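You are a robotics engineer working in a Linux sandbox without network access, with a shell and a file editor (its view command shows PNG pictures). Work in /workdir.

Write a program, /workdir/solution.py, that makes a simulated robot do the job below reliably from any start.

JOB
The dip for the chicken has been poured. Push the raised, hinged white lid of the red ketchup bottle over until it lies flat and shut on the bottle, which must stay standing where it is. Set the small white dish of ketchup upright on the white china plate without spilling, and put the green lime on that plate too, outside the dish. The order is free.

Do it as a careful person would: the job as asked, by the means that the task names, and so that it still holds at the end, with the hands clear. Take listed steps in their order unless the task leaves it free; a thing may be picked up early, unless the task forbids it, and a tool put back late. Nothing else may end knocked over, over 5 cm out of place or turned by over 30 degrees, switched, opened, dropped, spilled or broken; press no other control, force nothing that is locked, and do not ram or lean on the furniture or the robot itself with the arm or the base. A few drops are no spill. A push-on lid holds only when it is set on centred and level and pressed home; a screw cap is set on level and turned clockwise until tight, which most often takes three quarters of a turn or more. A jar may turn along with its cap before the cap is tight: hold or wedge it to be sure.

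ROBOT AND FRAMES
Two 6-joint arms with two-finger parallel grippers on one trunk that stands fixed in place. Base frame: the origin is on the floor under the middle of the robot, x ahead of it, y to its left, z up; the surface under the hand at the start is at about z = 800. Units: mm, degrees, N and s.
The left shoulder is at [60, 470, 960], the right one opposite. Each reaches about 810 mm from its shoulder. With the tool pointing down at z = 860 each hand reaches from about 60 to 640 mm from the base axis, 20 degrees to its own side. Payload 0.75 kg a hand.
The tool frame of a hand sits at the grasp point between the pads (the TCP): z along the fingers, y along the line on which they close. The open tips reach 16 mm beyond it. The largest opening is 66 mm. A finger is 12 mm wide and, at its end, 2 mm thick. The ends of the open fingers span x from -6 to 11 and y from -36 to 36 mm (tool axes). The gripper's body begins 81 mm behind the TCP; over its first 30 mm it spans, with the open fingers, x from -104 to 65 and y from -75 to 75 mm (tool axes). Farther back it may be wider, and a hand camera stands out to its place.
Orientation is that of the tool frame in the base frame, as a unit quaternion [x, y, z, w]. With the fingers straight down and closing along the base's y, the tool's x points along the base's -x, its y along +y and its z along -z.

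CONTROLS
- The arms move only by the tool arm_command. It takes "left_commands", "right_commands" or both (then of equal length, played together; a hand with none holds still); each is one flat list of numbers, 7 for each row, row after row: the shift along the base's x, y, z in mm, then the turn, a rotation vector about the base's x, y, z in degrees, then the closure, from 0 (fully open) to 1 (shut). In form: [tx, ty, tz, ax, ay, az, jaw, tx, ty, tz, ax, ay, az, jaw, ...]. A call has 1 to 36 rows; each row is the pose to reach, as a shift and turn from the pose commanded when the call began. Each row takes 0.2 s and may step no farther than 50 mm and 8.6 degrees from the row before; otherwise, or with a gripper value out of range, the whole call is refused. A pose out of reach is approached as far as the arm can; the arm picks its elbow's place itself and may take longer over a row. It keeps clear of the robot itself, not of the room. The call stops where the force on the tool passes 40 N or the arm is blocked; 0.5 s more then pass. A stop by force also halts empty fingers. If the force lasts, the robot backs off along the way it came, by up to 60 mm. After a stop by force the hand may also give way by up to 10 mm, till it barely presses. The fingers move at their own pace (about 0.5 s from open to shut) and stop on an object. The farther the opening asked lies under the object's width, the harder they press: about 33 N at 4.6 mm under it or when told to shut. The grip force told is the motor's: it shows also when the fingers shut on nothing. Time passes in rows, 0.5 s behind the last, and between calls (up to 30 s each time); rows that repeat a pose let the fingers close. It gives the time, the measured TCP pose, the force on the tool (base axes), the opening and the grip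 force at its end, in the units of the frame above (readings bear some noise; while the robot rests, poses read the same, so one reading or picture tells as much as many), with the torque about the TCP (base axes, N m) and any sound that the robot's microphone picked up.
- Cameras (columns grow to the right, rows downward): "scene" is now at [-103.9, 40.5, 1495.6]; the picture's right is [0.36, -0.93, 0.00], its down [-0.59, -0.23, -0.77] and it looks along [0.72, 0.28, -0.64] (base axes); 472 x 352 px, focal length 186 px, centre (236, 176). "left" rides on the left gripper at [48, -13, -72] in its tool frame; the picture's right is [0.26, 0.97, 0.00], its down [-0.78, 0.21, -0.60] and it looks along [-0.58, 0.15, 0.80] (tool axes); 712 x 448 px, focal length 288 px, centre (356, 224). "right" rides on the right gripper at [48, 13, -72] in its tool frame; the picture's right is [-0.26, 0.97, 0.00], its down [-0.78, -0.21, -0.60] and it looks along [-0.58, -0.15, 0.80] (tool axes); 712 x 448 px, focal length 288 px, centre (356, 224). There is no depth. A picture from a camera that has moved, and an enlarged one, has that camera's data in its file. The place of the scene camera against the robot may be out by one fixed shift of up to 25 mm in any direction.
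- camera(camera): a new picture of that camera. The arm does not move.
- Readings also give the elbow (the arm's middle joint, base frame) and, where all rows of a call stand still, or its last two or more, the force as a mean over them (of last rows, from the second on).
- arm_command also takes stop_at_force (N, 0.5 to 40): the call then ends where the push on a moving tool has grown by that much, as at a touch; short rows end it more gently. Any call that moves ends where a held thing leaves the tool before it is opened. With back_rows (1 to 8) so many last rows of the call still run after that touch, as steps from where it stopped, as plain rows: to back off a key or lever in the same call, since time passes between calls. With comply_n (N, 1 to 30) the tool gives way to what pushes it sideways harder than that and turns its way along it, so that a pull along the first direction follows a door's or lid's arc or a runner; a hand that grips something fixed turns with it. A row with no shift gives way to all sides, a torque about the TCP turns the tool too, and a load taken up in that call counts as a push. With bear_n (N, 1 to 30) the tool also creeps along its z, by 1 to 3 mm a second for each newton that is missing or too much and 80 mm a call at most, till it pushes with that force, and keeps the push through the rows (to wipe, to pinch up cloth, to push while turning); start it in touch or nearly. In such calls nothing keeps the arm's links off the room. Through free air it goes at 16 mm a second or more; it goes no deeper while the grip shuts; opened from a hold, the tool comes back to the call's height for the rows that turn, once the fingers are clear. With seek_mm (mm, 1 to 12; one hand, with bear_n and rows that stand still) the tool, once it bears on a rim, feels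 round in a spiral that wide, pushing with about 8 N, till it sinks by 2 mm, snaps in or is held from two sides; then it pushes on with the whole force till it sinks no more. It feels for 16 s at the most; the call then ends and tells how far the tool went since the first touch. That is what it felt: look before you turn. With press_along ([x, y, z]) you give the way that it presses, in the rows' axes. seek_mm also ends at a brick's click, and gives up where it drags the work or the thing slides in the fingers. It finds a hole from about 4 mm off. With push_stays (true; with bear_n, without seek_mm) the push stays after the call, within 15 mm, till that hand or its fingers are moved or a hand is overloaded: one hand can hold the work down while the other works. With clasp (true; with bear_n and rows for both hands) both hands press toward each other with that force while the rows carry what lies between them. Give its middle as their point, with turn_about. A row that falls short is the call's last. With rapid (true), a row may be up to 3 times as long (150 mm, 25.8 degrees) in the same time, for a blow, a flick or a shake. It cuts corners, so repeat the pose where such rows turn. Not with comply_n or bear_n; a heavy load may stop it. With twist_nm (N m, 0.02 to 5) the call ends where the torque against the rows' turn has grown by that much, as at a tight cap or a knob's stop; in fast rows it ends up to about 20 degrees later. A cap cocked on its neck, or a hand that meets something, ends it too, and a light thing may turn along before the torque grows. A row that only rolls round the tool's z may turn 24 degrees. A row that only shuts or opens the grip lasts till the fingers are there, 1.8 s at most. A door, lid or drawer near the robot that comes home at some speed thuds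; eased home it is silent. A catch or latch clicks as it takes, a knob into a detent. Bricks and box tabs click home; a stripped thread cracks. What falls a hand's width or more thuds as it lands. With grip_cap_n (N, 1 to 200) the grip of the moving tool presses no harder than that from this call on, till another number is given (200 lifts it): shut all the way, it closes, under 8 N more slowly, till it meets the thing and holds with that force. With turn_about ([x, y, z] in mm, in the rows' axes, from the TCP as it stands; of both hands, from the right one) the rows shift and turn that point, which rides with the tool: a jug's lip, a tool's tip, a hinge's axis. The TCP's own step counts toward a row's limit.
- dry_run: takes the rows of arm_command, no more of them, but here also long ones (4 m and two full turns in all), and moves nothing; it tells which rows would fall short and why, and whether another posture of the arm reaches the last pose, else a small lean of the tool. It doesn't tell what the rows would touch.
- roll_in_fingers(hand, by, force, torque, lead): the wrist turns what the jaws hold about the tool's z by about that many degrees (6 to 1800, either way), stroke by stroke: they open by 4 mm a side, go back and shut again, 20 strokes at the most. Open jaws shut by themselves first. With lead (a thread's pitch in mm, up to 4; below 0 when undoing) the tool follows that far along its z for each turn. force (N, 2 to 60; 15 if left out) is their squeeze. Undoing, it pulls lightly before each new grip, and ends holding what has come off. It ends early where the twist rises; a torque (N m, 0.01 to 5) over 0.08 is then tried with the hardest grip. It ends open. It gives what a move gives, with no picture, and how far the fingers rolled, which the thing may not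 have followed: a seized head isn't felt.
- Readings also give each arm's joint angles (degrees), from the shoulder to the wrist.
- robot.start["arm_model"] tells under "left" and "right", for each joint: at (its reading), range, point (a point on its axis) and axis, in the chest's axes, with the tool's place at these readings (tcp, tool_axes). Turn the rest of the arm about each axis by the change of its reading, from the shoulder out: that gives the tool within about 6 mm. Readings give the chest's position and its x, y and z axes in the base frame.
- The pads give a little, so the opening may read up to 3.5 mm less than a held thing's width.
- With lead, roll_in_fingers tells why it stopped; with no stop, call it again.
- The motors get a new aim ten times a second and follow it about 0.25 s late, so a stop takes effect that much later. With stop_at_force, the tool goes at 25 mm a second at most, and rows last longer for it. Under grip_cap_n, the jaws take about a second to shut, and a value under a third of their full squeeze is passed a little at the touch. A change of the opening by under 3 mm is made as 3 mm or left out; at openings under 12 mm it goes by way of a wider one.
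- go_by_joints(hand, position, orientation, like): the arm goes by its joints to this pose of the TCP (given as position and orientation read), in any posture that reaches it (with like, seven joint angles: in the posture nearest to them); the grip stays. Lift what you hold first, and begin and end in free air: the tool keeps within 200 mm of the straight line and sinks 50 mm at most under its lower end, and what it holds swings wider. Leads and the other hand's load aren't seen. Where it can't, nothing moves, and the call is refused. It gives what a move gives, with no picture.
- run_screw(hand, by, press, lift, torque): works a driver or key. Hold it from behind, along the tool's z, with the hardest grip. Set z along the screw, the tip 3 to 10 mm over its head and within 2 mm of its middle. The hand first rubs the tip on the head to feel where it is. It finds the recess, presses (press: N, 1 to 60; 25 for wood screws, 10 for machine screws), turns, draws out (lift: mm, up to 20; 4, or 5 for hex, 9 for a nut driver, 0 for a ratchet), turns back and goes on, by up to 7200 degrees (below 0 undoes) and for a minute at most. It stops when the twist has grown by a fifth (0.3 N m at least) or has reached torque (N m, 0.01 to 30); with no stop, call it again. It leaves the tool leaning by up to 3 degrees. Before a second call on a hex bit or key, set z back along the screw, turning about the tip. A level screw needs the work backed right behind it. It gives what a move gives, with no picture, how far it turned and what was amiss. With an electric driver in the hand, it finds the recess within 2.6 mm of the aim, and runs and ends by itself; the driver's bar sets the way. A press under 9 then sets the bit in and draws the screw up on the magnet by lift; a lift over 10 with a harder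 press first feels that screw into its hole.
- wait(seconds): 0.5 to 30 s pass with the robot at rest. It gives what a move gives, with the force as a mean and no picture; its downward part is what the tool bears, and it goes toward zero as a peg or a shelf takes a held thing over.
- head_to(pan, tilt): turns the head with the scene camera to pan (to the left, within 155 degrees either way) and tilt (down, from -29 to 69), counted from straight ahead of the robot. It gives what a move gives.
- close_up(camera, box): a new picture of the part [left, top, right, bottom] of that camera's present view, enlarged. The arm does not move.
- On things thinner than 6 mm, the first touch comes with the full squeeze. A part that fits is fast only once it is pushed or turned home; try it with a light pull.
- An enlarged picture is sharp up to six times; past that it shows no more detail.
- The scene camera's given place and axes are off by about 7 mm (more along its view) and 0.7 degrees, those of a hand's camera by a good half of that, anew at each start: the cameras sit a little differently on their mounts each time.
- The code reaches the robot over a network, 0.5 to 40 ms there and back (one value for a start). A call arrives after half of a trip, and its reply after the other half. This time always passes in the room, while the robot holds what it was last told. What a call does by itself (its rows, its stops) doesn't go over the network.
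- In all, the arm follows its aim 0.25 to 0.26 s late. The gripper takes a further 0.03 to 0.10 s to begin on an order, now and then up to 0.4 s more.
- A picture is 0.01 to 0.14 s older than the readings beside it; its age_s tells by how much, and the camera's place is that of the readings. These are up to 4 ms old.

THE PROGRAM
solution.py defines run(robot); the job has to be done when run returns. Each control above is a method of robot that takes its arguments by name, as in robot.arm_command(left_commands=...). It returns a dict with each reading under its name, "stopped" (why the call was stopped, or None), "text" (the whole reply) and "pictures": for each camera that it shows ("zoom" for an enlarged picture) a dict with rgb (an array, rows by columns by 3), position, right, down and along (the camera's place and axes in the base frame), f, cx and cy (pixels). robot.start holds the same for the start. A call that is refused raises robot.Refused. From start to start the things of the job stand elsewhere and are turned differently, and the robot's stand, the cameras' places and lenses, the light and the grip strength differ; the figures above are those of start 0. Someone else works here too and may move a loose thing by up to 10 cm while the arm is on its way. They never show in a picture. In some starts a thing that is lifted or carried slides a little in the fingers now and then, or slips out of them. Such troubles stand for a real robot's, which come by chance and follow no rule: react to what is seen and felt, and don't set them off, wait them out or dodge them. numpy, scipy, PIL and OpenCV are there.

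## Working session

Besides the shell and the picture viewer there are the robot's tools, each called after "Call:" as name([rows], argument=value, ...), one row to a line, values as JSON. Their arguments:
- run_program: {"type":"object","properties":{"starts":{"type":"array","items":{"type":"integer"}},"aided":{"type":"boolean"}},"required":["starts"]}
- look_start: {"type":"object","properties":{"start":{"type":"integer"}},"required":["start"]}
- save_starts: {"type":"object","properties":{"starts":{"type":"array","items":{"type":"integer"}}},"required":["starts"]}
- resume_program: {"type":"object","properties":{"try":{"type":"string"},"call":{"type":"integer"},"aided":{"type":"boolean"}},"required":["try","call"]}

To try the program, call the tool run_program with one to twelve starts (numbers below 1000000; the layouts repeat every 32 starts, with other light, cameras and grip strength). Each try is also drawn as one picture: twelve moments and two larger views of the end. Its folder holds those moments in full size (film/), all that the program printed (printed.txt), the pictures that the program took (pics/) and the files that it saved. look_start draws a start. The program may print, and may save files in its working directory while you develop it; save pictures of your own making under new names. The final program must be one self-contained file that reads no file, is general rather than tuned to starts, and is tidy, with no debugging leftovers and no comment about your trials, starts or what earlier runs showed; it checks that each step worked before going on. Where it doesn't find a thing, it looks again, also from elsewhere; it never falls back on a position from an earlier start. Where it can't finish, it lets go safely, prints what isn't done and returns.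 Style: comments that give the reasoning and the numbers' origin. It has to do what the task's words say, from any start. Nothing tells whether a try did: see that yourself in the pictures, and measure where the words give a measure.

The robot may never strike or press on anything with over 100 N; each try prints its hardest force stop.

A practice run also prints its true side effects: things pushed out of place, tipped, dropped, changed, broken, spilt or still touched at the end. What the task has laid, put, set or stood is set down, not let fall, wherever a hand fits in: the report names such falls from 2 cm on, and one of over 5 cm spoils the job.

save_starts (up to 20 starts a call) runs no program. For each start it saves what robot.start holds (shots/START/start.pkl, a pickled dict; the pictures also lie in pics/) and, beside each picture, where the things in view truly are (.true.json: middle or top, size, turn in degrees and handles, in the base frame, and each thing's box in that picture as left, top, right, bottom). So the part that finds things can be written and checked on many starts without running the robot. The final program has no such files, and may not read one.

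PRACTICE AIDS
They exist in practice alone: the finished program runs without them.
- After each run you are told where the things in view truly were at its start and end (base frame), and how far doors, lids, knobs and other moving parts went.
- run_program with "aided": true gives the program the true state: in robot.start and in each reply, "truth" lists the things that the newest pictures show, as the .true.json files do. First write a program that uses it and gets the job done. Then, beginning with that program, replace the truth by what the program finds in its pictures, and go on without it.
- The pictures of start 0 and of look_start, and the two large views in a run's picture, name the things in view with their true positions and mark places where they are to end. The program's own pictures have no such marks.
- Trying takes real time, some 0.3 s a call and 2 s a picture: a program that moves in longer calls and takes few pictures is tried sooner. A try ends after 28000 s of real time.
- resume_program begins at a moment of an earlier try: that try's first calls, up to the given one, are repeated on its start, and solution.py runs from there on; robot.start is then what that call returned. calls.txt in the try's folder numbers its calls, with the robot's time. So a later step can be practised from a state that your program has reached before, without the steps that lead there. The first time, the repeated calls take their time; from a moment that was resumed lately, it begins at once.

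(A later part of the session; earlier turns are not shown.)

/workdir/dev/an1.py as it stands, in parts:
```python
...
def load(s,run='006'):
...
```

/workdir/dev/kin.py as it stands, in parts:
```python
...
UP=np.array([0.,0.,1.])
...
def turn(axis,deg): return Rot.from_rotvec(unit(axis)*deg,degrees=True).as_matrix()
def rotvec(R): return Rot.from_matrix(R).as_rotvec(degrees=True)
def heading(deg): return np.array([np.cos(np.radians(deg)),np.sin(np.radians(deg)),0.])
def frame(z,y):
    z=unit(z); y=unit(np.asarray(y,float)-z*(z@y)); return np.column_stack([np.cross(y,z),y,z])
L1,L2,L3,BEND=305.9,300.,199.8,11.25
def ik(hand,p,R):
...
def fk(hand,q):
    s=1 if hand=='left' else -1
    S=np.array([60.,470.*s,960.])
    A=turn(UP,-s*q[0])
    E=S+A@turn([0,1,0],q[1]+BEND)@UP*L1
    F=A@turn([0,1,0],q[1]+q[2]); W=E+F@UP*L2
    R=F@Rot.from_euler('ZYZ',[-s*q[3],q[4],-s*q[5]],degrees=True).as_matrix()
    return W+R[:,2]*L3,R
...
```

View /tmp/m.png

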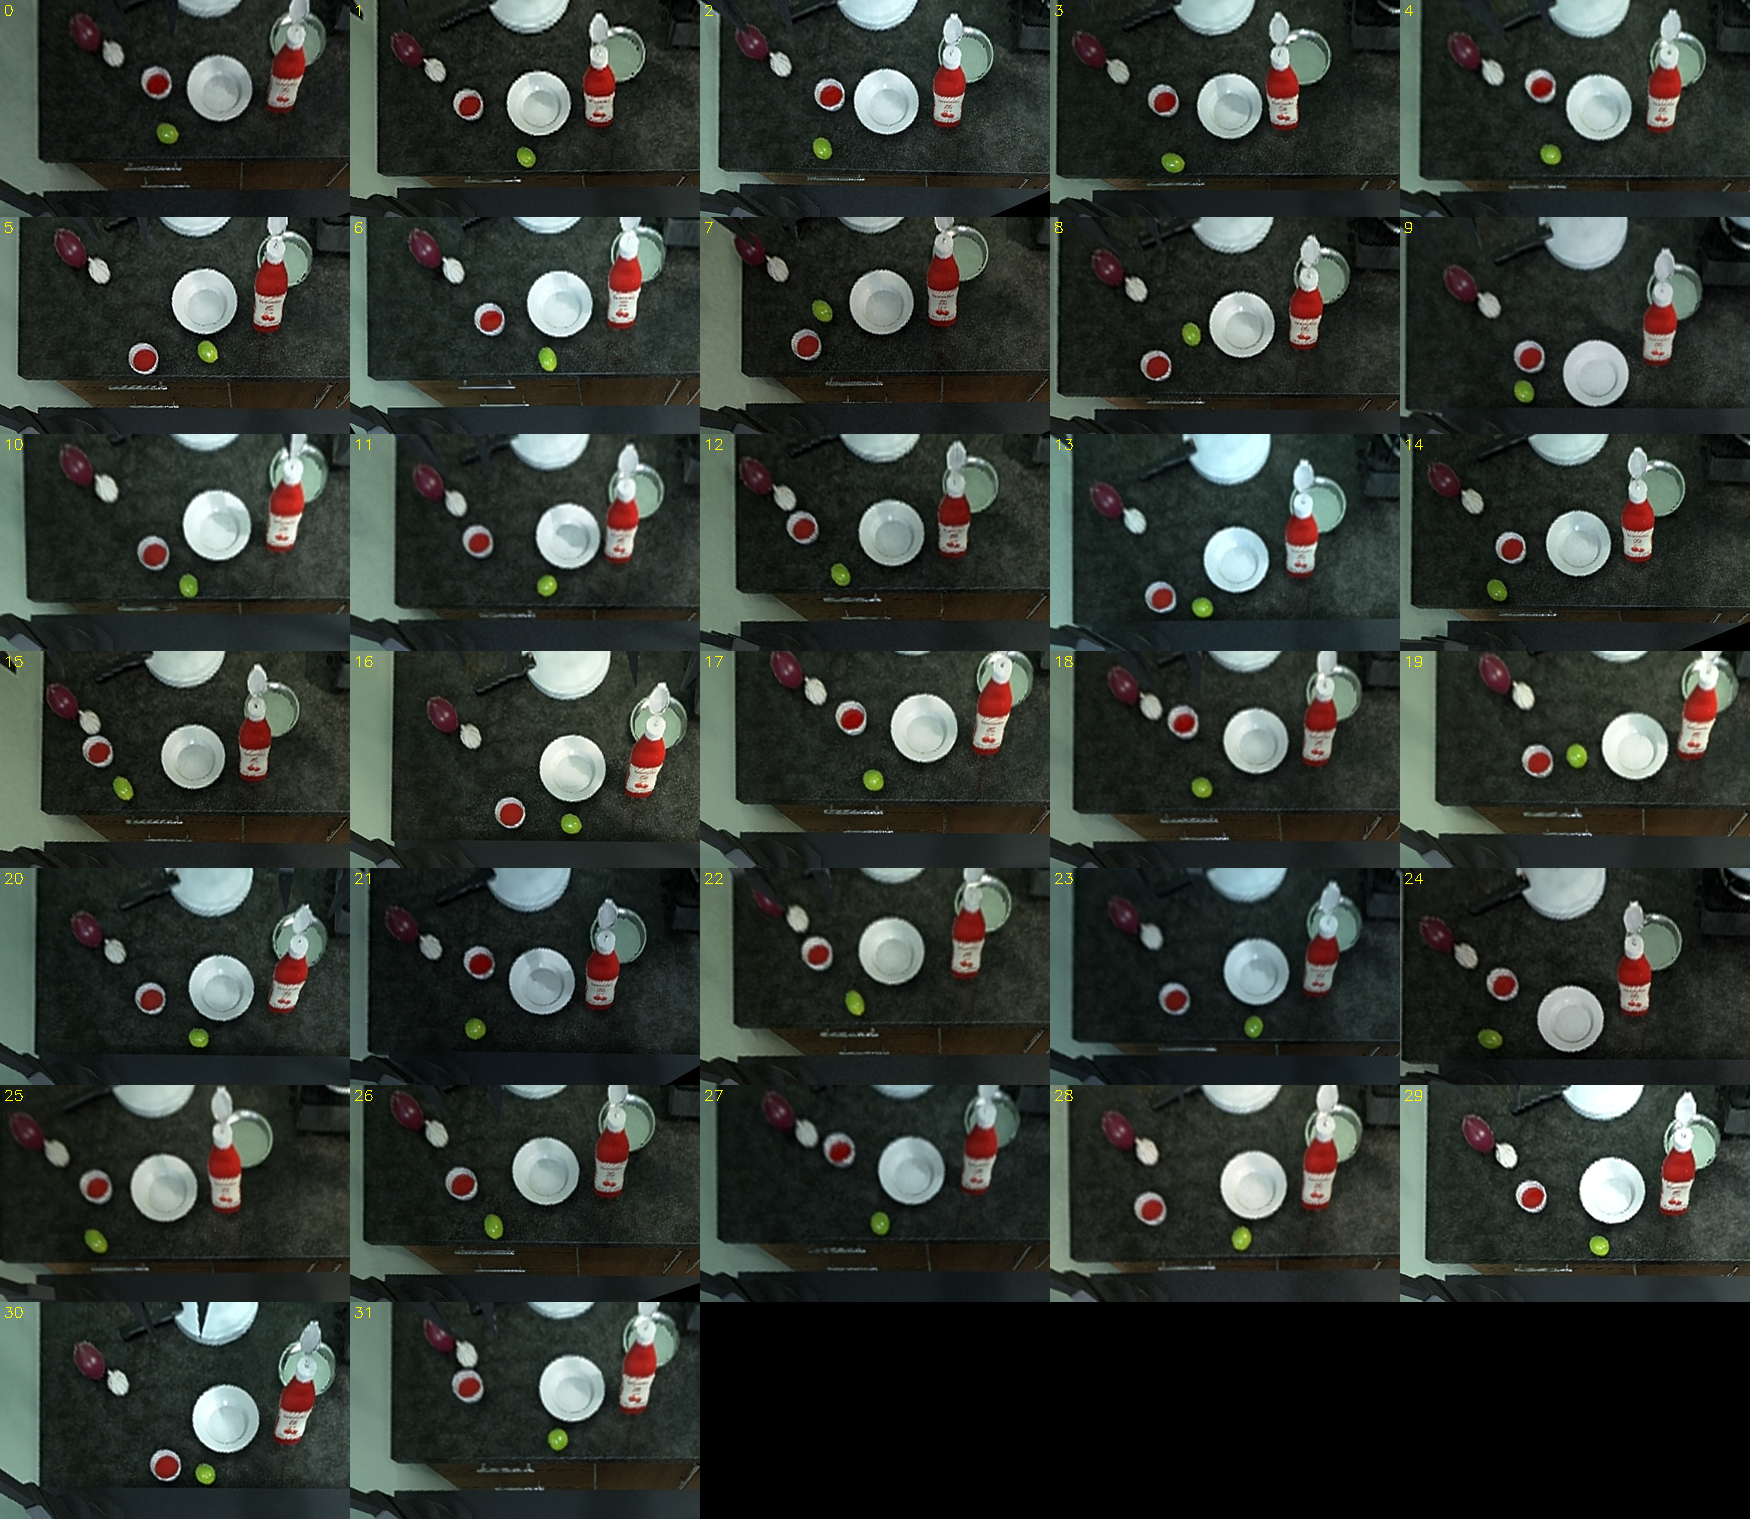

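```bash
cd /workdir/dev; cat > lib2.py <<'E'
import pickle
LOG=open('log.txt','w')
np.set_printoptions(precision=1,suppress=True,linewidth=200)
def log(*a): print(*a,file=LOG,flush=True)
BAND=np.array([.17,1.05,.5,.1,.22,.1]); FINE=np.array([.08,.08,.12,.4,.25,.4])
def droop(q):
    up,fore=np.sin(np.radians([q[1]+BEND,q[1]+q[2]])); return np.array([0,1.55*up+.55*fore,.3*fore,0,.1,0])
DATA=[]
class Hand:
    def __init__(s,robot,name):
        s.robot,s.name=robot,name; s.take(robot.start); s.jaw=0.
        s.sag=np.zeros(6); s.band=BAND.copy()
        s.sync()
    def sync(s):
        p,R=s.p+[0,0,5],s.R
        s.take(s.robot.go_by_joints(hand=s.name,position=list(p),orientation=list(Rot.from_matrix(R).as_quat()))); s.aim=ik(s.name,p,R)
    def take(s,r):
        s.r=r; n=s.name
        s.p=np.array(r[n+'_position'],float); s.R=Rot.from_quat(r[n+'_orientation']).as_matrix()
        s.width=r[n+'_width']; s.force=np.array(r[n+'_ft_force']); s.q=np.array(r[n+'_joint angles'])[[0,1,3,4,5,6]]
    def send(s,aims,**kw):
        fine=[]; last=s.aim
        for a in aims:
            (p,R),(P,Q)=fk(s.name,last),fk(s.name,a)
            n=int(max(np.linalg.norm(P-p)/42,np.linalg.norm(rotvec(Q@R.T))/7.5))+1
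            fine+=[last+(a-last)*(i+1)/n for i in range(n)]; last=a
        s.extra=[]
        for k in range(0,len(fine),36):
            P0,R0=fk(s.name,s.aim); rows=[]
            for a in fine[k:k+36]:
                P,Q=fk(s.name,a); rows+=[*(P-P0),*rotvec(Q@R0.T),s.jaw]
            r=s.robot.arm_command(**{s.name+'_commands':[float(x) for x in rows]},**kw)
            s.take(r); s.aim=a
            s.extra+=[l for l in r['text'].split('\n') if not l.startswith(('left_','right_','chest','head','clock','left joints','right joints'))]
            if r['stopped']: break
        return r
    def grip(s,width,n=3,**kw):
        s.jaw=1-width/66; r=s.send([s.aim]*n,**kw); log('grip',width,'->',s.width,r[s.name+'_grasp_force'],s.extra or '',r['stopped'] or ''); return r
    def path(s,poses,step=22.,astep=5.,width=None,hold=1,tag='',learn=True,**kw):
        if width is not None: s.jaw=1-width/66
        seq=[];p,R=s.p,s.R
        for P,Q in poses:
            P=np.array(P,float); w=rotvec(Q@R.T)
            n=int(max(np.linalg.norm(P-p)/step,np.linalg.norm(w)/astep))+1
            seq+=[ik(s.name,p+(P-p)*i/n,Rot.from_rotvec(w*i/n,degrees=True).as_matrix()@R) for i in range(1,n+1)]
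            p,R=P,Q
        q0=s.q.copy(); q=s.q.copy(); aim=s.aim.copy(); way=np.zeros(6); aims=[]
        for g in seq:
            d=np.sign(g-q); m=(abs(g-q)>FINE)|(d==way)
            way=np.where(m,d,way); q=np.where(m,g,q); aim=np.where(m,g-droop(g)-s.sag+d*s.band,aim); aims.append(aim)
        r=s.send(aims+aims[-1:]*hold,**kw)
        DATA.append((s.q,s.q-s.aim,way,s.q-q0,learn))
        if learn:
            miss=(s.q-q)*abs(way)
            s.sag+=.55*miss; s.band=np.clip(s.band-.3*way*miss,.6*BAND,1.6*BAND)
        log(f'{tag} t={r["clock"]} to',P.round(1),'err',(s.p-P).round(1),rotvec(s.R@Q.T).round(1),'F',s.force,'w',s.width,'q',s.q.round().astype(int),'way',way.astype(int),'sag',(s.sag[[1,2]]*100).astype(int),'band',(s.band[[1,2]]*100).astype(int),r['stopped'] or '',s.extra or '')
        return r
    def go(s,P,Q=None,**kw): return s.path([(P,s.R if Q is None else Q)],**kw)
    def settle(s,P,Q,n=2,tol=1.5,**kw):
        r=s.go(P,Q,**kw)
        for i in range(n):
            if np.linalg.norm(P-s.p)<tol: break
            r=s.go(P,Q,tag='  settle')
        return r
def box(p, pt, r):
    d=np.array(pt)-p['position']; z=d@p['along']
    u=p['cx']+p['f']*(d@p['right'])/z; v=p['cy']+p['f']*(d@p['down'])/z; s=p['f']*r/z
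    return [int(u-s),int(v-s),int(u+s),int(v+s)]
def tr(r,names=('tomato','dip','serving','lime')):
    out=[]
    for t in r.get('truth',[]):
        if t['name'].startswith(names):
            out.append(f"{t['name'][-6:]} {[int(v) for v in t['centre']]} "+(f"ang {t['now']}" if 'now' in t else f"yaw {t['yaw']} tilt {t['tilt']}"))
    log('      TRUE',' | '.join(out))
def lean(az,t,roll=0): 
    z=heading(az)*np.sin(np.radians(t))-UP*np.cos(np.radians(t))
    return frame(z,heading(az+90))@turn(UP,roll)
E
cat > e5.py <<'E'
def run(robot):
    s=robot.start; T={t['name']:t for t in s['truth']}; sc=s['pictures']['scene']
    L=Hand(robot,'left'); pics=[]
    pl=np.array(T['serving plate']['centre']); di=np.array(T['dip dish']['centre']); li=np.array(T['lime']['centre'])
    piv=np.array(T['tomato ketchup bottle flip lid']['pivot']); top=piv+[-20,0,9]
    def shot(tag,b=None):
        pic=robot.camera(camera='left')['pictures']['left'] if b is None else robot.close_up(camera='left',box=b)['pictures']['zoom']
        pics.append((tag,L.p,L.R,L.width,pic))
    def azi(p): return np.degrees(np.arctan2(p[1]-470,p[0]-60))
    z=robot.close_up(camera='scene',box=box(sc,[400,200,820],420))['pictures']['zoom']
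    az=azi(pl); R=lean(az,0); P=pl+[0,0,5]-R@[-45,12,100]
    L.settle(P+[0,0,60],R); shot('plate_hi')
    L.settle(P,R); shot('tips'); shot('tipsz',[236,110,476,260])
    L.grip(24,4); shot('tips'); shot('tipsz',[236,110,476,260])
    L.grip(0,4); shot('tipsz',[236,110,476,260])
    L.go(P+[0,0,40],R,width=66)
    R=lean(azi(li),0); L.settle(li+[0,0,90],R); shot('lime')
    L.settle(li+[0,0,55],R); shot('lime')
    L.go(li+[0,0,100],R)
    a=azi(di); out=-heading(a)
    R=frame(-UP*np.cos(np.radians(18))-out*np.sin(np.radians(18)),out)
    L.settle(di+[0,0,95]+out*20,R); shot('dish')
    L.settle(di+[0,0,60]+out*48,R,width=24); shot('dish')
    L.go(di+[0,0,120]+out*48,R,width=66)
    az=azi(top)
    L.go(np.r_[(top-heading(az)*200)[:2],1090],lean(az,30))
    for dz,back,t,da in ((90,60,35,-10),(75,30,45,-10),(50,45,45,0)):
        if ik('left',top+[0,0,dz]-heading(az)*back,lean(az+da,t)) is None: continue
        L.settle(top+[0,0,dz]-heading(az)*back,lean(az+da,t)); shot('cap')
    pickle.dump(dict(pics=pics,truth=T,data=DATA,scene=z),open('log.pkl','wb'))
E
cat > mk.sh <<'E'
#!/bin/bash
cd /workdir/dev; (sed '/^if __name__/,$d' kin.py; cat lib2.py "$@") > ../solution.py
E
./mk.sh e5.py; python -c "import ast;ast.parse(open('/workdir/solution.py').read())"
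```

```text
(no output)
```

Call:
run_program(starts=[1,7,9,19,23,29], aided=true)

```text
start 1: the program ran to its end; ended at 40 s after 37 calls; force stops 0; side effects: none; picture: runs/010_start1/film.png
truly, at the start (base frame, mm): tomato ketchup bottle flip lid middle [431.0, 7.0, 1014.0], turned to 110.0 degrees (shut 0.0, open 150.0); dip dish middle [427.0, 396.0, 815.0], turned 150.0 degrees; serving plate middle [430.0, 187.0, 812.0], turned -90.0 degrees; lime middle [272.0, 227.0, 823.0], turned -135.0 degrees; skimmer middle [624.0, -305.0, 1054.0], turned 136.0 degrees; fried drumstick middle [615.0, -562.0, 936.0], turned -90.0 degrees; fried thigh middle [644.0, -495.0, 943.0], turned -90.0 degrees; left burner knob middle [575.0, -400.0, 858.0], turned to -0.0 degrees (shut 0.0, open 170.0); mesh colander middle [659.0, -552.0, 945.0], turned -90.0 degrees; long fried chicken piece middle [715.0, -386.0, 1072.0], turned -90.0 degrees; middle burner knob middle [567.0, -630.0, 858.0], turned to -0.0 degrees (shut 0.0, open 170.0); tomato ketchup bottle middle [400.0, 7.0, 898.0], turned -90.0 degrees; small fried chicken piece middle [692.0, -477.0, 944.0], turned -89.0 degrees; fried drumstick middle [681.0, -553.0, 938.0], turned -90.0 degrees; fried thigh middle [665.0, -611.0, 938.0], turned -90.0 degrees
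truly, at the end (base frame, mm): tomato ketchup bottle flip lid middle [431.0, 7.0, 1014.0], turned to 110.0 degrees (shut 0.0, open 150.0); dip dish middle [427.0, 396.0, 815.0], turned 150.0 degrees; serving plate middle [430.0, 187.0, 812.0], turned -90.0 degrees; lime middle [272.0, 227.0, 823.0], turned -135.0 degrees; tomato ketchup bottle middle [400.0, 7.0, 898.0], turned -90.0 degrees; raw chicken plate middle [585.0, -48.0, 809.0], turned -90.0 degrees; skimmer middle [624.0, -305.0, 1054.0], turned 136.0 degrees; fried drumstick middle [615.0, -562.0, 936.0], turned -90.0 degrees; fried thigh middle [644.0, -495.0, 943.0], turned -90.0 degrees; left burner knob middle [575.0, -400.0, 858.0], turned to -0.0 degrees (shut 0.0, open 170.0); mesh colander middle [659.0, -552.0, 945.0], turned -90.0 degrees; long fried chicken piece middle [715.0, -386.0, 1072.0], turned -90.0 degrees; middle burner knob middle [567.0, -630.0, 858.0], turned to -0.0 degrees (shut 0.0, open 170.0); small fried chicken piece middle [692.0, -477.0, 944.0], turned -89.0 degrees; fried drumstick middle [681.0, -553.0, 938.0], turned -90.0 degrees; fried thigh middle [665.0, -611.0, 938.0], turned -90.0 degrees
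truly, parts that move: tomato ketchup bottle flip lid turns from 0 (shut) to 150 (open) degrees: 110 at the start, 110 to 110 on the way, 110 at the end; left burner knob turns from 0 (shut) to 170 (open) degrees: -0 at the start, -0 to -0 on the way, -0 at the end; middle burner knob turns from 0 (shut) to 170 (open) degrees: -0 at the start, -0 to -0 on the way, -0 at the end; top left unit drawer slides from 0 (shut) to 595 (open) mm: 0 at the start, 0 to 0 on the way, 0 at the end; second left unit drawer slides from 0 (shut) to 595 (open) mm: 0 at the start, 0 to 0 on the way, 0 at the end

start 7: the program ran to its end; ended at 43 s after 42 calls; force stops 0; side effects: none; picture: runs/010_start7/film.png
truly, at the start (base frame, mm): tomato ketchup bottle flip lid middle [481.0, 27.0, 1014.0], turned to 110.0 degrees (shut 0.0, open 150.0); dip dish middle [354.0, 429.0, 815.0], turned 64.0 degrees; serving plate middle [480.0, 207.0, 812.0], turned -90.0 degrees; lime middle [458.0, 386.0, 823.0], turned -119.0 degrees; tomato ketchup bottle middle [450.0, 27.0, 898.0], turned -90.0 degrees; skimmer middle [674.0, -355.0, 1054.0], turned 136.0 degrees; left burner knob middle [625.0, -450.0, 858.0], turned to -0.0 degrees (shut 0.0, open 170.0); fried drumstick middle [665.0, -612.0, 936.0], turned -90.0 degrees
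truly, at the end (base frame, mm): tomato ketchup bottle flip lid middle [481.0, 27.0, 1014.0], turned to 110.0 degrees (shut 0.0, open 150.0); dip dish middle [354.0, 429.0, 815.0], turned 64.0 degrees; serving plate middle [480.0, 207.0, 812.0], turned -90.0 degrees; lime middle [458.0, 386.0, 823.0], turned -119.0 degrees; tomato ketchup bottle middle [450.0, 27.0, 898.0], turned -90.0 degrees; raw chicken plate middle [635.0, -28.0, 809.0], turned -90.0 degrees; skimmer middle [674.0, -355.0, 1054.0], turned 136.0 degrees; left burner knob middle [625.0, -450.0, 858.0], turned to -0.0 degrees (shut 0.0, open 170.0); fried drumstick middle [665.0, -612.0, 936.0], turned -90.0 degrees
truly, parts that move: tomato ketchup bottle flip lid turns from 0 (shut) to 150 (open) degrees: 110 at the start, 110 to 110 on the way, 110 at the end; left burner knob turns from 0 (shut) to 170 (open) degrees: -0 at the start, -0 to -0 on the way, -0 at the end; top left unit drawer slides from 0 (shut) to 595 (open) mm: 0 at the start, 0 to 0 on the way, 0 at the end; second left unit drawer slides from 0 (shut) to 595 (open) mm: 0 at the start, 0 to 0 on the way, 0 at the end

start 9: the program ran to its end; ended at 46 s after 44 calls; force stops 0; side effects: none; picture: runs/010_start9/film.png
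truly, at the start (base frame, mm): tomato ketchup bottle flip lid middle [381.0, -15.0, 1014.0], turned to 110.0 degrees (shut 0.0, open 150.0); dip dish middle [331.0, 357.0, 815.0], turned 68.0 degrees; serving plate middle [284.0, 164.0, 812.0], turned -104.0 degrees; lime middle [233.0, 375.0, 823.0], turned -173.0 degrees; fried drumstick middle [565.0, -512.0, 936.0], turned -90.0 degrees; fried thigh middle [594.0, -445.0, 943.0], turned -90.0 degrees; skimmer middle [574.0, -255.0, 1054.0], turned 136.0 degrees; mesh colander middle [609.0, -502.0, 945.0], turned -90.0 degrees; middle burner knob middle [517.0, -580.0, 858.0], turned to -0.0 degrees (shut 0.0, open 170.0); left burner knob middle [525.0, -350.0, 858.0], turned to -0.0 degrees (shut 0.0, open 170.0); fried thigh middle [615.0, -561.0, 938.0], turned -90.0 degrees; long fried chicken piece middle [665.0, -336.0, 1072.0], turned -90.0 degrees; fried drumstick middle [631.0, -503.0, 938.0], turned -90.0 degrees; small fried chicken piece middle [642.0, -427.0, 944.0], turned -89.0 degrees; tomato ketchup bottle middle [350.0, -15.0, 898.0], turned -90.0 degrees; garlic bulb middle [490.0, 480.0, 826.0], turned -90.0 degrees
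truly, at the end (base frame, mm): tomato ketchup bottle flip lid middle [381.0, -15.0, 1014.0], turned to 110.0 degrees (shut 0.0, open 150.0); dip dish middle [331.0, 357.0, 815.0], turned 68.0 degrees; serving plate middle [284.0, 164.0, 812.0], turned -104.0 degrees; lime middle [233.0, 375.0, 823.0], turned -173.0 degrees; tomato ketchup bottle middle [350.0, -15.0, 898.0], turned -90.0 degrees; raw chicken plate middle [535.0, -70.0, 809.0], turned -90.0 degrees; fried drumstick middle [565.0, -512.0, 936.0], turned -90.0 degrees; fried thigh middle [594.0, -445.0, 943.0], turned -90.0 degrees; skimmer middle [574.0, -255.0, 1054.0], turned 136.0 degrees; mesh colander middle [609.0, -502.0, 945.0], turned -90.0 degrees; middle burner knob middle [517.0, -580.0, 858.0], turned to -0.0 degrees (shut 0.0, open 170.0); left burner knob middle [525.0, -350.0, 858.0], turned to -0.0 degrees (shut 0.0, open 170.0); fried thigh middle [615.0, -561.0, 938.0], turned -90.0 degrees; long fried chicken piece middle [665.0, -336.0, 1072.0], turned -90.0 degrees; fried drumstick middle [631.0, -503.0, 938.0], turned -90.0 degrees; small fried chicken piece middle [642.0, -427.0, 944.0], turned -89.0 degrees
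truly, parts that move: tomato ketchup bottle flip lid turns from 0 (shut) to 150 (open) degrees: 110 at the start, 110 to 110 on the way, 110 at the end; middle burner knob turns from 0 (shut) to 170 (open) degrees: -0 at the start, -0 to -0 on the way, -0 at the end; left burner knob turns from 0 (shut) to 170 (open) degrees: -0 at the start, -0 to -0 on the way, -0 at the end

start 19: the program ran to its end; ended at 41 s after 39 calls; force stops 0; side effects: none; picture: runs/010_start19/film.png
truly, at the start (base frame, mm): tomato ketchup bottle flip lid middle [481.0, -121.0, 1014.0], turned to 110.0 degrees (shut 0.0, open 150.0); dip dish middle [392.0, 326.0, 815.0], turned -142.0 degrees; serving plate middle [441.0, 45.0, 812.0], turned 93.0 degrees; lime middle [413.0, 214.0, 823.0], turned 137.0 degrees; tomato ketchup bottle middle [450.0, -121.0, 898.0], turned -90.0 degrees; fried drumstick middle [665.0, -612.0, 936.0], turned -90.0 degrees; middle burner knob middle [617.0, -680.0, 858.0], turned to -0.0 degrees (shut 0.0, open 170.0)
truly, at the end (base frame, mm): tomato ketchup bottle flip lid middle [481.0, -121.0, 1014.0], turned to 110.0 degrees (shut 0.0, open 150.0); dip dish middle [392.0, 326.0, 815.0], turned -142.0 degrees; serving plate middle [441.0, 45.0, 812.0], turned 93.0 degrees; lime middle [413.0, 214.0, 823.0], turned 137.0 degrees; tomato ketchup bottle middle [450.0, -121.0, 898.0], turned -90.0 degrees; raw chicken plate middle [635.0, -176.0, 809.0], turned -90.0 degrees; skimmer middle [674.0, -355.0, 1054.0], turned 136.0 degrees; pressure cooker middle [764.0, -297.0, 993.0], turned -83.0 degrees; fried drumstick middle [665.0, -612.0, 936.0], turned -90.0 degrees; middle burner knob middle [617.0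, -680.0, 858.0], turned to -0.0 degrees (shut 0.0, open 170.0)
truly, parts that move: tomato ketchup bottle flip lid turns from 0 (shut) to 150 (open) degrees: 110 at the start, 110 to 110 on the way, 110 at the end; middle burner knob turns from 0 (shut) to 170 (open) degrees: -0 at the start, -0 to -0 on the way, -0 at the end; top left unit drawer slides from 0 (shut) to 595 (open) mm: 0 at the start, 0 to 0 on the way, 0 at the end; second left unit drawer slides from 0 (shut) to 595 (open) mm: 0 at the start, 0 to 0 on the way, 0 at the end

start 23: the program ran to its end; ended at 43 s after 39 calls; force stops 0; side effects: none; picture: runs/010_start23/film.png
truly, at the start (base frame, mm): tomato ketchup bottle flip lid middle [431.0, -53.0, 1014.0], turned to 110.0 degrees (shut 0.0, open 150.0); dip dish middle [346.0, 368.0, 815.0], turned 13.0 degrees; serving plate middle [430.0, 127.0, 812.0], turned -90.0 degrees; lime middle [269.0, 135.0, 823.0], turned 155.0 degrees; tomato ketchup bottle middle [400.0, -53.0, 898.0], turned -90.0 degrees; skimmer middle [624.0, -305.0, 1054.0], turned 136.0 degrees; fried drumstick middle [615.0, -562.0, 936.0], turned -90.0 degrees; fried thigh middle [644.0, -495.0, 943.0], turned -90.0 degrees; left burner knob middle [575.0, -400.0, 858.0], turned to -0.0 degrees (shut 0.0, open 170.0); mesh colander middle [659.0, -552.0, 945.0], turned -90.0 degrees; long fried chicken piece middle [715.0, -386.0, 1072.0], turned -90.0 degrees; middle burner knob middle [567.0, -630.0, 858.0], turned to -0.0 degrees (shut 0.0, open 170.0); small fried chicken piece middle [692.0, -477.0, 944.0], turned -89.0 degrees; fried drumstick middle [681.0, -553.0, 938.0], turned -90.0 degrees
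truly, at the end (base frame, mm): tomato ketchup bottle flip lid middle [431.0, -53.0, 1014.0], turned to 110.0 degrees (shut 0.0, open 150.0); dip dish middle [346.0, 368.0, 815.0], turned 13.0 degrees; serving plate middle [430.0, 127.0, 812.0], turned -90.0 degrees; lime middle [269.0, 135.0, 823.0], turned 155.0 degrees; tomato ketchup bottle middle [400.0, -53.0, 898.0], turned -90.0 degrees; raw chicken plate middle [585.0, -108.0, 809.0], turned -90.0 degrees; skimmer middle [624.0, -305.0, 1054.0], turned 136.0 degrees; fried drumstick middle [615.0, -562.0, 936.0], turned -90.0 degrees; fried thigh middle [644.0, -495.0, 943.0], turned -90.0 degrees; left burner knob middle [575.0, -400.0, 858.0], turned to -0.0 degrees (shut 0.0, open 170.0); mesh colander middle [659.0, -552.0, 945.0], turned -90.0 degrees; long fried chicken piece middle [715.0, -386.0, 1072.0], turned -90.0 degrees; middle burner knob middle [567.0, -630.0, 858.0], turned to -0.0 degrees (shut 0.0, open 170.0); pressure cooker middle [714.0, -247.0, 993.0], turned -83.0 degrees; small fried chicken piece middle [692.0, -477.0, 944.0], turned -89.0 degrees; fried drumstick middle [681.0, -553.0, 938.0], turned -90.0 degrees
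truly, parts that move: tomato ketchup bottle flip lid turns from 0 (shut) to 150 (open) degrees: 110 at the start, 110 to 110 on the way, 110 at the end; left burner knob turns from 0 (shut) to 170 (open) degrees: -0 at the start, -0 to -0 on the way, -0 at the end; middle burner knob turns from 0 (shut) to 170 (open) degrees: -0 at the start, -0 to -0 on the way, -0 at the end; top left unit drawer slides from 0 (shut) to 595 (open) mm: 0 at the start, 0 to 0 on the way, 0 at the end; second left unit drawer slides from 0 (shut) to 595 (open) mm: 0 at the start, 0 to 0 on the way, 0 at the end

start 29: the program ran to its end; ended at 42 s after 38 calls; force stops 0; side effects: none; picture: runs/010_start29/film.png
truly, at the start (base frame, mm): tomato ketchup bottle flip lid middle [431.0, -54.0, 1014.0], turned to 110.0 degrees (shut 0.0, open 150.0); dip dish middle [411.0, 361.0, 815.0], turned -44.0 degrees; serving plate middle [430.0, 126.0, 812.0], turned -90.0 degrees; lime middle [270.0, 164.0, 823.0], turned -111.0 degrees; skimmer middle [624.0, -305.0, 1054.0], turned 136.0 degrees; fried drumstick middle [615.0, -562.0, 936.0], turned -90.0 degrees; fried thigh middle [644.0, -495.0, 943.0], turned -90.0 degrees; left burner knob middle [575.0, -400.0, 858.0], turned to -0.0 degrees (shut 0.0, open 170.0); tomato ketchup bottle middle [400.0, -54.0, 898.0], turned -90.0 degrees; mesh colander middle [659.0, -552.0, 945.0], turned -90.0 degrees; long fried chicken piece middle [715.0, -386.0, 1072.0], turned -90.0 degrees; middle burner knob middle [567.0, -630.0, 858.0], turned to -0.0 degrees (shut 0.0, open 170.0); small fried chicken piece middle [692.0, -477.0, 944.0], turned -89.0 degrees; fried drumstick middle [681.0, -553.0,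 938.0], turned -90.0 degrees; fried thigh middle [665.0, -611.0, 938.0], turned -90.0 degrees
truly, at the end (base frame, mm): tomato ketchup bottle flip lid middle [431.0, -54.0, 1014.0], turned to 110.0 degrees (shut 0.0, open 150.0); dip dish middle [411.0, 361.0, 815.0], turned -44.0 degrees; serving plate middle [430.0, 126.0, 812.0], turned -90.0 degrees; lime middle [270.0, 164.0, 823.0], turned -111.0 degrees; tomato ketchup bottle middle [400.0, -54.0, 898.0], turned -90.0 degrees; raw chicken plate middle [585.0, -109.0, 809.0], turned -90.0 degrees; skimmer middle [624.0, -305.0, 1054.0], turned 136.0 degrees; fried drumstick middle [615.0, -562.0, 936.0], turned -90.0 degrees; fried thigh middle [644.0, -495.0, 943.0], turned -90.0 degrees; left burner knob middle [575.0, -400.0, 858.0], turned to -0.0 degrees (shut 0.0, open 170.0); mesh colander middle [659.0, -552.0, 945.0], turned -90.0 degrees; middle burner knob middle [567.0, -630.0, 858.0], turned to -0.0 degrees (shut 0.0, open 170.0); long fried chicken piece middle [715.0, -386.0, 1072.0], turned -90.0 degrees; pressure cooker middle [714.0, -247.0, 993.0], turned -83.0 degrees; small fried chicken piece middle [692.0, -477.0, 944.0], turned -89.0 degrees; fried drumstick middle [681.0, -553.0, 938.0], turned -90.0 degrees
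truly, parts that move: tomato ketchup bottle flip lid turns from 0 (shut) to 150 (open) degrees: 110 at the start, 110 to 110 on the way, 110 at the end; left burner knob turns from 0 (shut) to 170 (open) degrees: -0 at the start, -0 to -0 on the way, -0 at the end; middle burner knob turns from 0 (shut) to 170 (open) degrees: -0 at the start, -0 to -0 on the way, -0 at the end; top left unit drawer slides from 0 (shut) to 595 (open) mm: 0 at the start, 0 to 0 on the way, 0 at the end; second left unit drawer slides from 0 (shut) to 595 (open) mm: 0 at the start, 0 to 0 on the way, 0 at the end
```

```bash
cd /workdir/dev; cat > show.py <<'E'
import sys,pickle,numpy as np,cv2
from PIL import Image
# show.py run tag ncols scale
import glob
run,tag,n,sc=sys.argv[1],sys.argv[2].split(','),int(sys.argv[3]),float(sys.argv[4])
ims=[]
for f in sorted(glob.glob(f'../runs/{run}*/log.pkl')):
    D=pickle.load(open(f,'rb'))
    for k,e in enumerate(D['pics']):
        if e[0] in tag:
            im=cv2.resize(e[4]['rgb'],None,fx=sc,fy=sc,interpolation=cv2.INTER_AREA); cv2.putText(im,f.split('/')[2]+f' {k} {e[0]} w{e[3]}',(3,12),0,.4,(255,255,0)); ims.append(im)
while len(ims)%n: ims.append(ims[0]*0)
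Image.fromarray(np.vstack([np.hstack(ims[i:i+n]) for i in range(0,len(ims),n)])).save('/tmp/m.png')
E
python show.py 010 tipsz 3 .6; cut -c1-170 ../runs/010_start9/log.txt
```

```text
 t=4.3 to [247.7 193.2 977. ] err [ 0.8 -0.4 -2.1] [ 0.1 -0.1  0. ] F [ 1.1 -0.7  6.4] w 65.9 q [ 56  -2 109   0  73   2] way [ 1  1  1  0 -1 -1] sag [23  0] band [91 49]
  settle t=5.2 to [247.7 193.2 977. ] err [ 0.7 -0.2 -0.2] [-0.1 -0.2 -0.1] F [ 7.5 -8.1 -1.3] w 65.9 q [ 56  -2 109   0  73   2] way [ 0 -1  0  0  0  0] sag [25  0] band
 t=6.7 to [247.7 193.2 917. ] err [-0.1  0.4  0.4] [-0.1 -0.1 -0.1] F [ 1.8 -2.7  6.8] w 65.9 q [ 56   2 116   0  62   2] way [ 0  1  1  0 -1  0] sag [19  4] band [96 47]
grip 24 -> 24.1 0.1  
grip 0 -> 0.0 19.2  
 t=11.1 to [247.7 193.2 957. ] err [-2.1  0.9  0.5] [ 0.2 -0.2 -0.1] F [-0.2  1.1 -9.7] w 65.9 q [ 56  -2 112   0  70   2] way [ 0 -1 -1  0  1  0] sag [ 4 20] band [88 56
 t=13.7 to [233. 375. 913.] err [ 0.1 -0.9  3.3] [ 0.2 -0.1  0.1] F [10.6 -7.   1.8] w 65.9 q [ 29 -24 142   0  62   0] way [-1 -1  1  0 -1 -1] sag [-14  -7] band [77 71]
  settle t=14.6 to [233. 375. 913.] err [-0.5  1.2 -1.2] [-0.1  0.3  0.1] F [-0.6 -2.2  7.1] w 65.9 q [ 28 -23 143   0  61   0] way [-1  1  1  0 -1 -1] sag [-7  3] band [
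  settle t=15.6 to [233. 375. 913.] err [ 3.1 -2.8  1.5] [-0.3 -0.6 -0.3] F [-0.9  2.9 -7.8] w 65.9 q [ 29 -23 142   0  60   0] way [ 1 -1 -1  0  0  0] sag [  0 -24] band
 t=16.8 to [233. 375. 878.] err [ 0.8  1.3 -2.2] [ 0.1 -0.1 -0.2] F [ 1.3 -2.1  7.7] w 65.9 q [ 28 -18 147   0  51   0] way [-1  1  1  0 -1  0] sag [ 18 -12] band [67 43]
  settle t=17.7 to [233. 375. 878.] err [-0.6  0.6 -0.6] [ 0.2  0.2 -0.6] F [  1.9   1.2 -12.1] w 65.9 q [ 29 -18 147   0  52   0] way [ 1 -1 -1  0  1  0] sag [ 26 -11] b
 t=19.1 to [233. 375. 923.] err [-0.9  1.6  0.2] [ 0.1  0.2 -0. ] F [  0.9  -1.7 -11. ] w 65.9 q [ 28 -25 141   0  64   0] way [-1 -1 -1  0  1  0] sag [15 -5] band [65 47
 t=23.9 to [312.5 364.7 910. ] err [-0.2  0.3 -2. ] [0.3 0.  0.1] F [-9.7  5.7  0. ] w 65.9 q [ 23 -18 142   0  39  90] way [ 1  1 -1 -1 -1  1] sag [33  5] band [63 53]  
  settle t=24.8 to [312.5 364.7 910. ] err [ 1.5 -0.6  0. ] [ 0.2 -0.2  0. ] F [  1.9   1.6 -10.5] w 65.9 q [ 23 -18 142   0  39  90] way [ 0 -1 -1  0  1  0] sag [50 -5] 
  settle t=25.7 to [312.5 364.7 910. ] err [-1.3  1.  -0.3] [ 0.1 -0.3 -0.1] F [12.6 -6.3 -1.2] w 65.9 q [ 23 -19 142   0  39  90] way [-1 -1  1  0  0  0] sag [30 16] ban
 t=26.9 to [286.7 375.5 875. ] err [-0.3  2.   0.5] [ 0.1  0.1 -0.1] F [ 4.1 -1.8  5. ] w 24.4 q [ 22 -19 150   0  31  89] way [ 0  1  1  0 -1  0] sag [16 13] band [70 37
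  settle t=27.9 to [286.7 375.5 875. ] err [0.5 1.4 0. ] [ 0.  -0.  -0.1] F [0.4 2.1 7. ] w 24.4 q [ 22 -19 150   0  31  89] way [ 1  1  0  0 -1  1] sag [18 13] band [69 
  settle t=28.9 to [286.7 375.5 875. ] err [-0.1  0.1 -0.4] [ 0.  -0.  -0.1] F [1.2 2.  5.5] w 24.4 q [ 23 -19 150   0  31  90] way [1 0 0 0 0 1] sag [18 13] band [69 37]
 t=30.2 to [286.7 375.5 935. ] err [-2.1 -2.6 -1.9] [-0.   0.2  0.2] F [  1.8   1.1 -12. ] w 65.5 q [ 24 -28 143   0  47  91] way [ 0 -1 -1  0  1  0] sag [26 22] band [74
 t=36.0 to [ 247.4  156.7 1090. ] err [-2.3 -0.2 -1.2] [-0.1  0.2  0.1] F [-5.1  9.9 -8.4] w 65.5 q [ 60 -18 108   0  60   1] way [ 1  1 -1  1  1 -1] sag [19 41] band [77
 t=38.1 to [ 319.2   36.5 1096. ] err [-0.5 -0.2  2.9] [-0.5 -0.1  0.1] F [-11.   13.2 -10. ] w 65.5 q [ 56   6  82   9  58 -15] way [-1  1 -1  1  1 -1] sag [ 7 35] band 
  settle t=39.1 to [ 319.2   36.5 1096. ] err [-0.1 -0.3  2.6] [-0.4 -0.1  0. ] F [-8.6 10.7 -6. ] w 65.5 q [ 56   6  82   9  58 -15] way [-1  1  0  0  0  0] sag [ 1 35] 
  settle t=40.0 to [ 319.2   36.5 1096. ] err [ 0.4  0.  -1.2] [ 0.1  0.3 -0. ] F [-1.9  1.4  2.7] w 65.5 q [ 56   7  82   9  58 -16] way [0 1 1 0 0 0] sag [11 28] band [
 t=41.4 to [ 334.6   10.7 1081. ] err [1.  1.3 1.1] [-0.  -0.2  0.1] F [-0.2 -0.9  6.1] w 65.5 q [ 56   7  88  14  42 -20] way [-1  1  1  1 -1 -1] sag [ 4 27] band [86 53
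  settle t=42.4 to [ 334.6   10.7 1081. ] err [1.7 1.  0.2] [ 0.  -0.3  0.2] F [ 1.7 -3.6  6.7] w 65.5 q [ 56   7  88  14  41 -21] way [0 1 0 0 0 0] sag [ 2 27] band [87 
  settle t=43.3 to [ 334.6   10.7 1081. ] err [ 1.6  1.1 -0.3] [ 0.  -0.3  0.2] F [ 0.7 -4.2  6.7] w 65.5 q [ 56   7  88  14  41 -21] way [0 0 0 0 0 0] sag [ 2 27] band [
 t=44.5 to [ 326.9   23.6 1056. ] err [ 1.9  1.4 -1.3] [-0.   0.2 -0.1] F [ 11.4 -14.5   3.8] w 65.5 q [59  5 96  1 34 -1] way [ 1 -1  1 -1 -1  1] sag [ 6 39] band [89 46
  settle t=45.5 to [ 326.9   23.6 1056. ] err [-0.7  1.1 -1. ] [0.4 0.3 0. ] F [ 0.4  1.4 -9.3] w 65.5 q [59  5 96  0 35  0] way [ 1  0 -1 -1  1  1] sag [ 6 34] band [89 
  settle t=46.4 to [ 326.9   23.6 1056. ] err [-0.4 -1.5  3.3] [-0.3  0.  -0. ] F [ 2.5 -2.1 -5.8] w 65.5 q [59  5 96  0 34  0] way [ 0  0  0  0 -1  0] sag [ 6 34] band [
```

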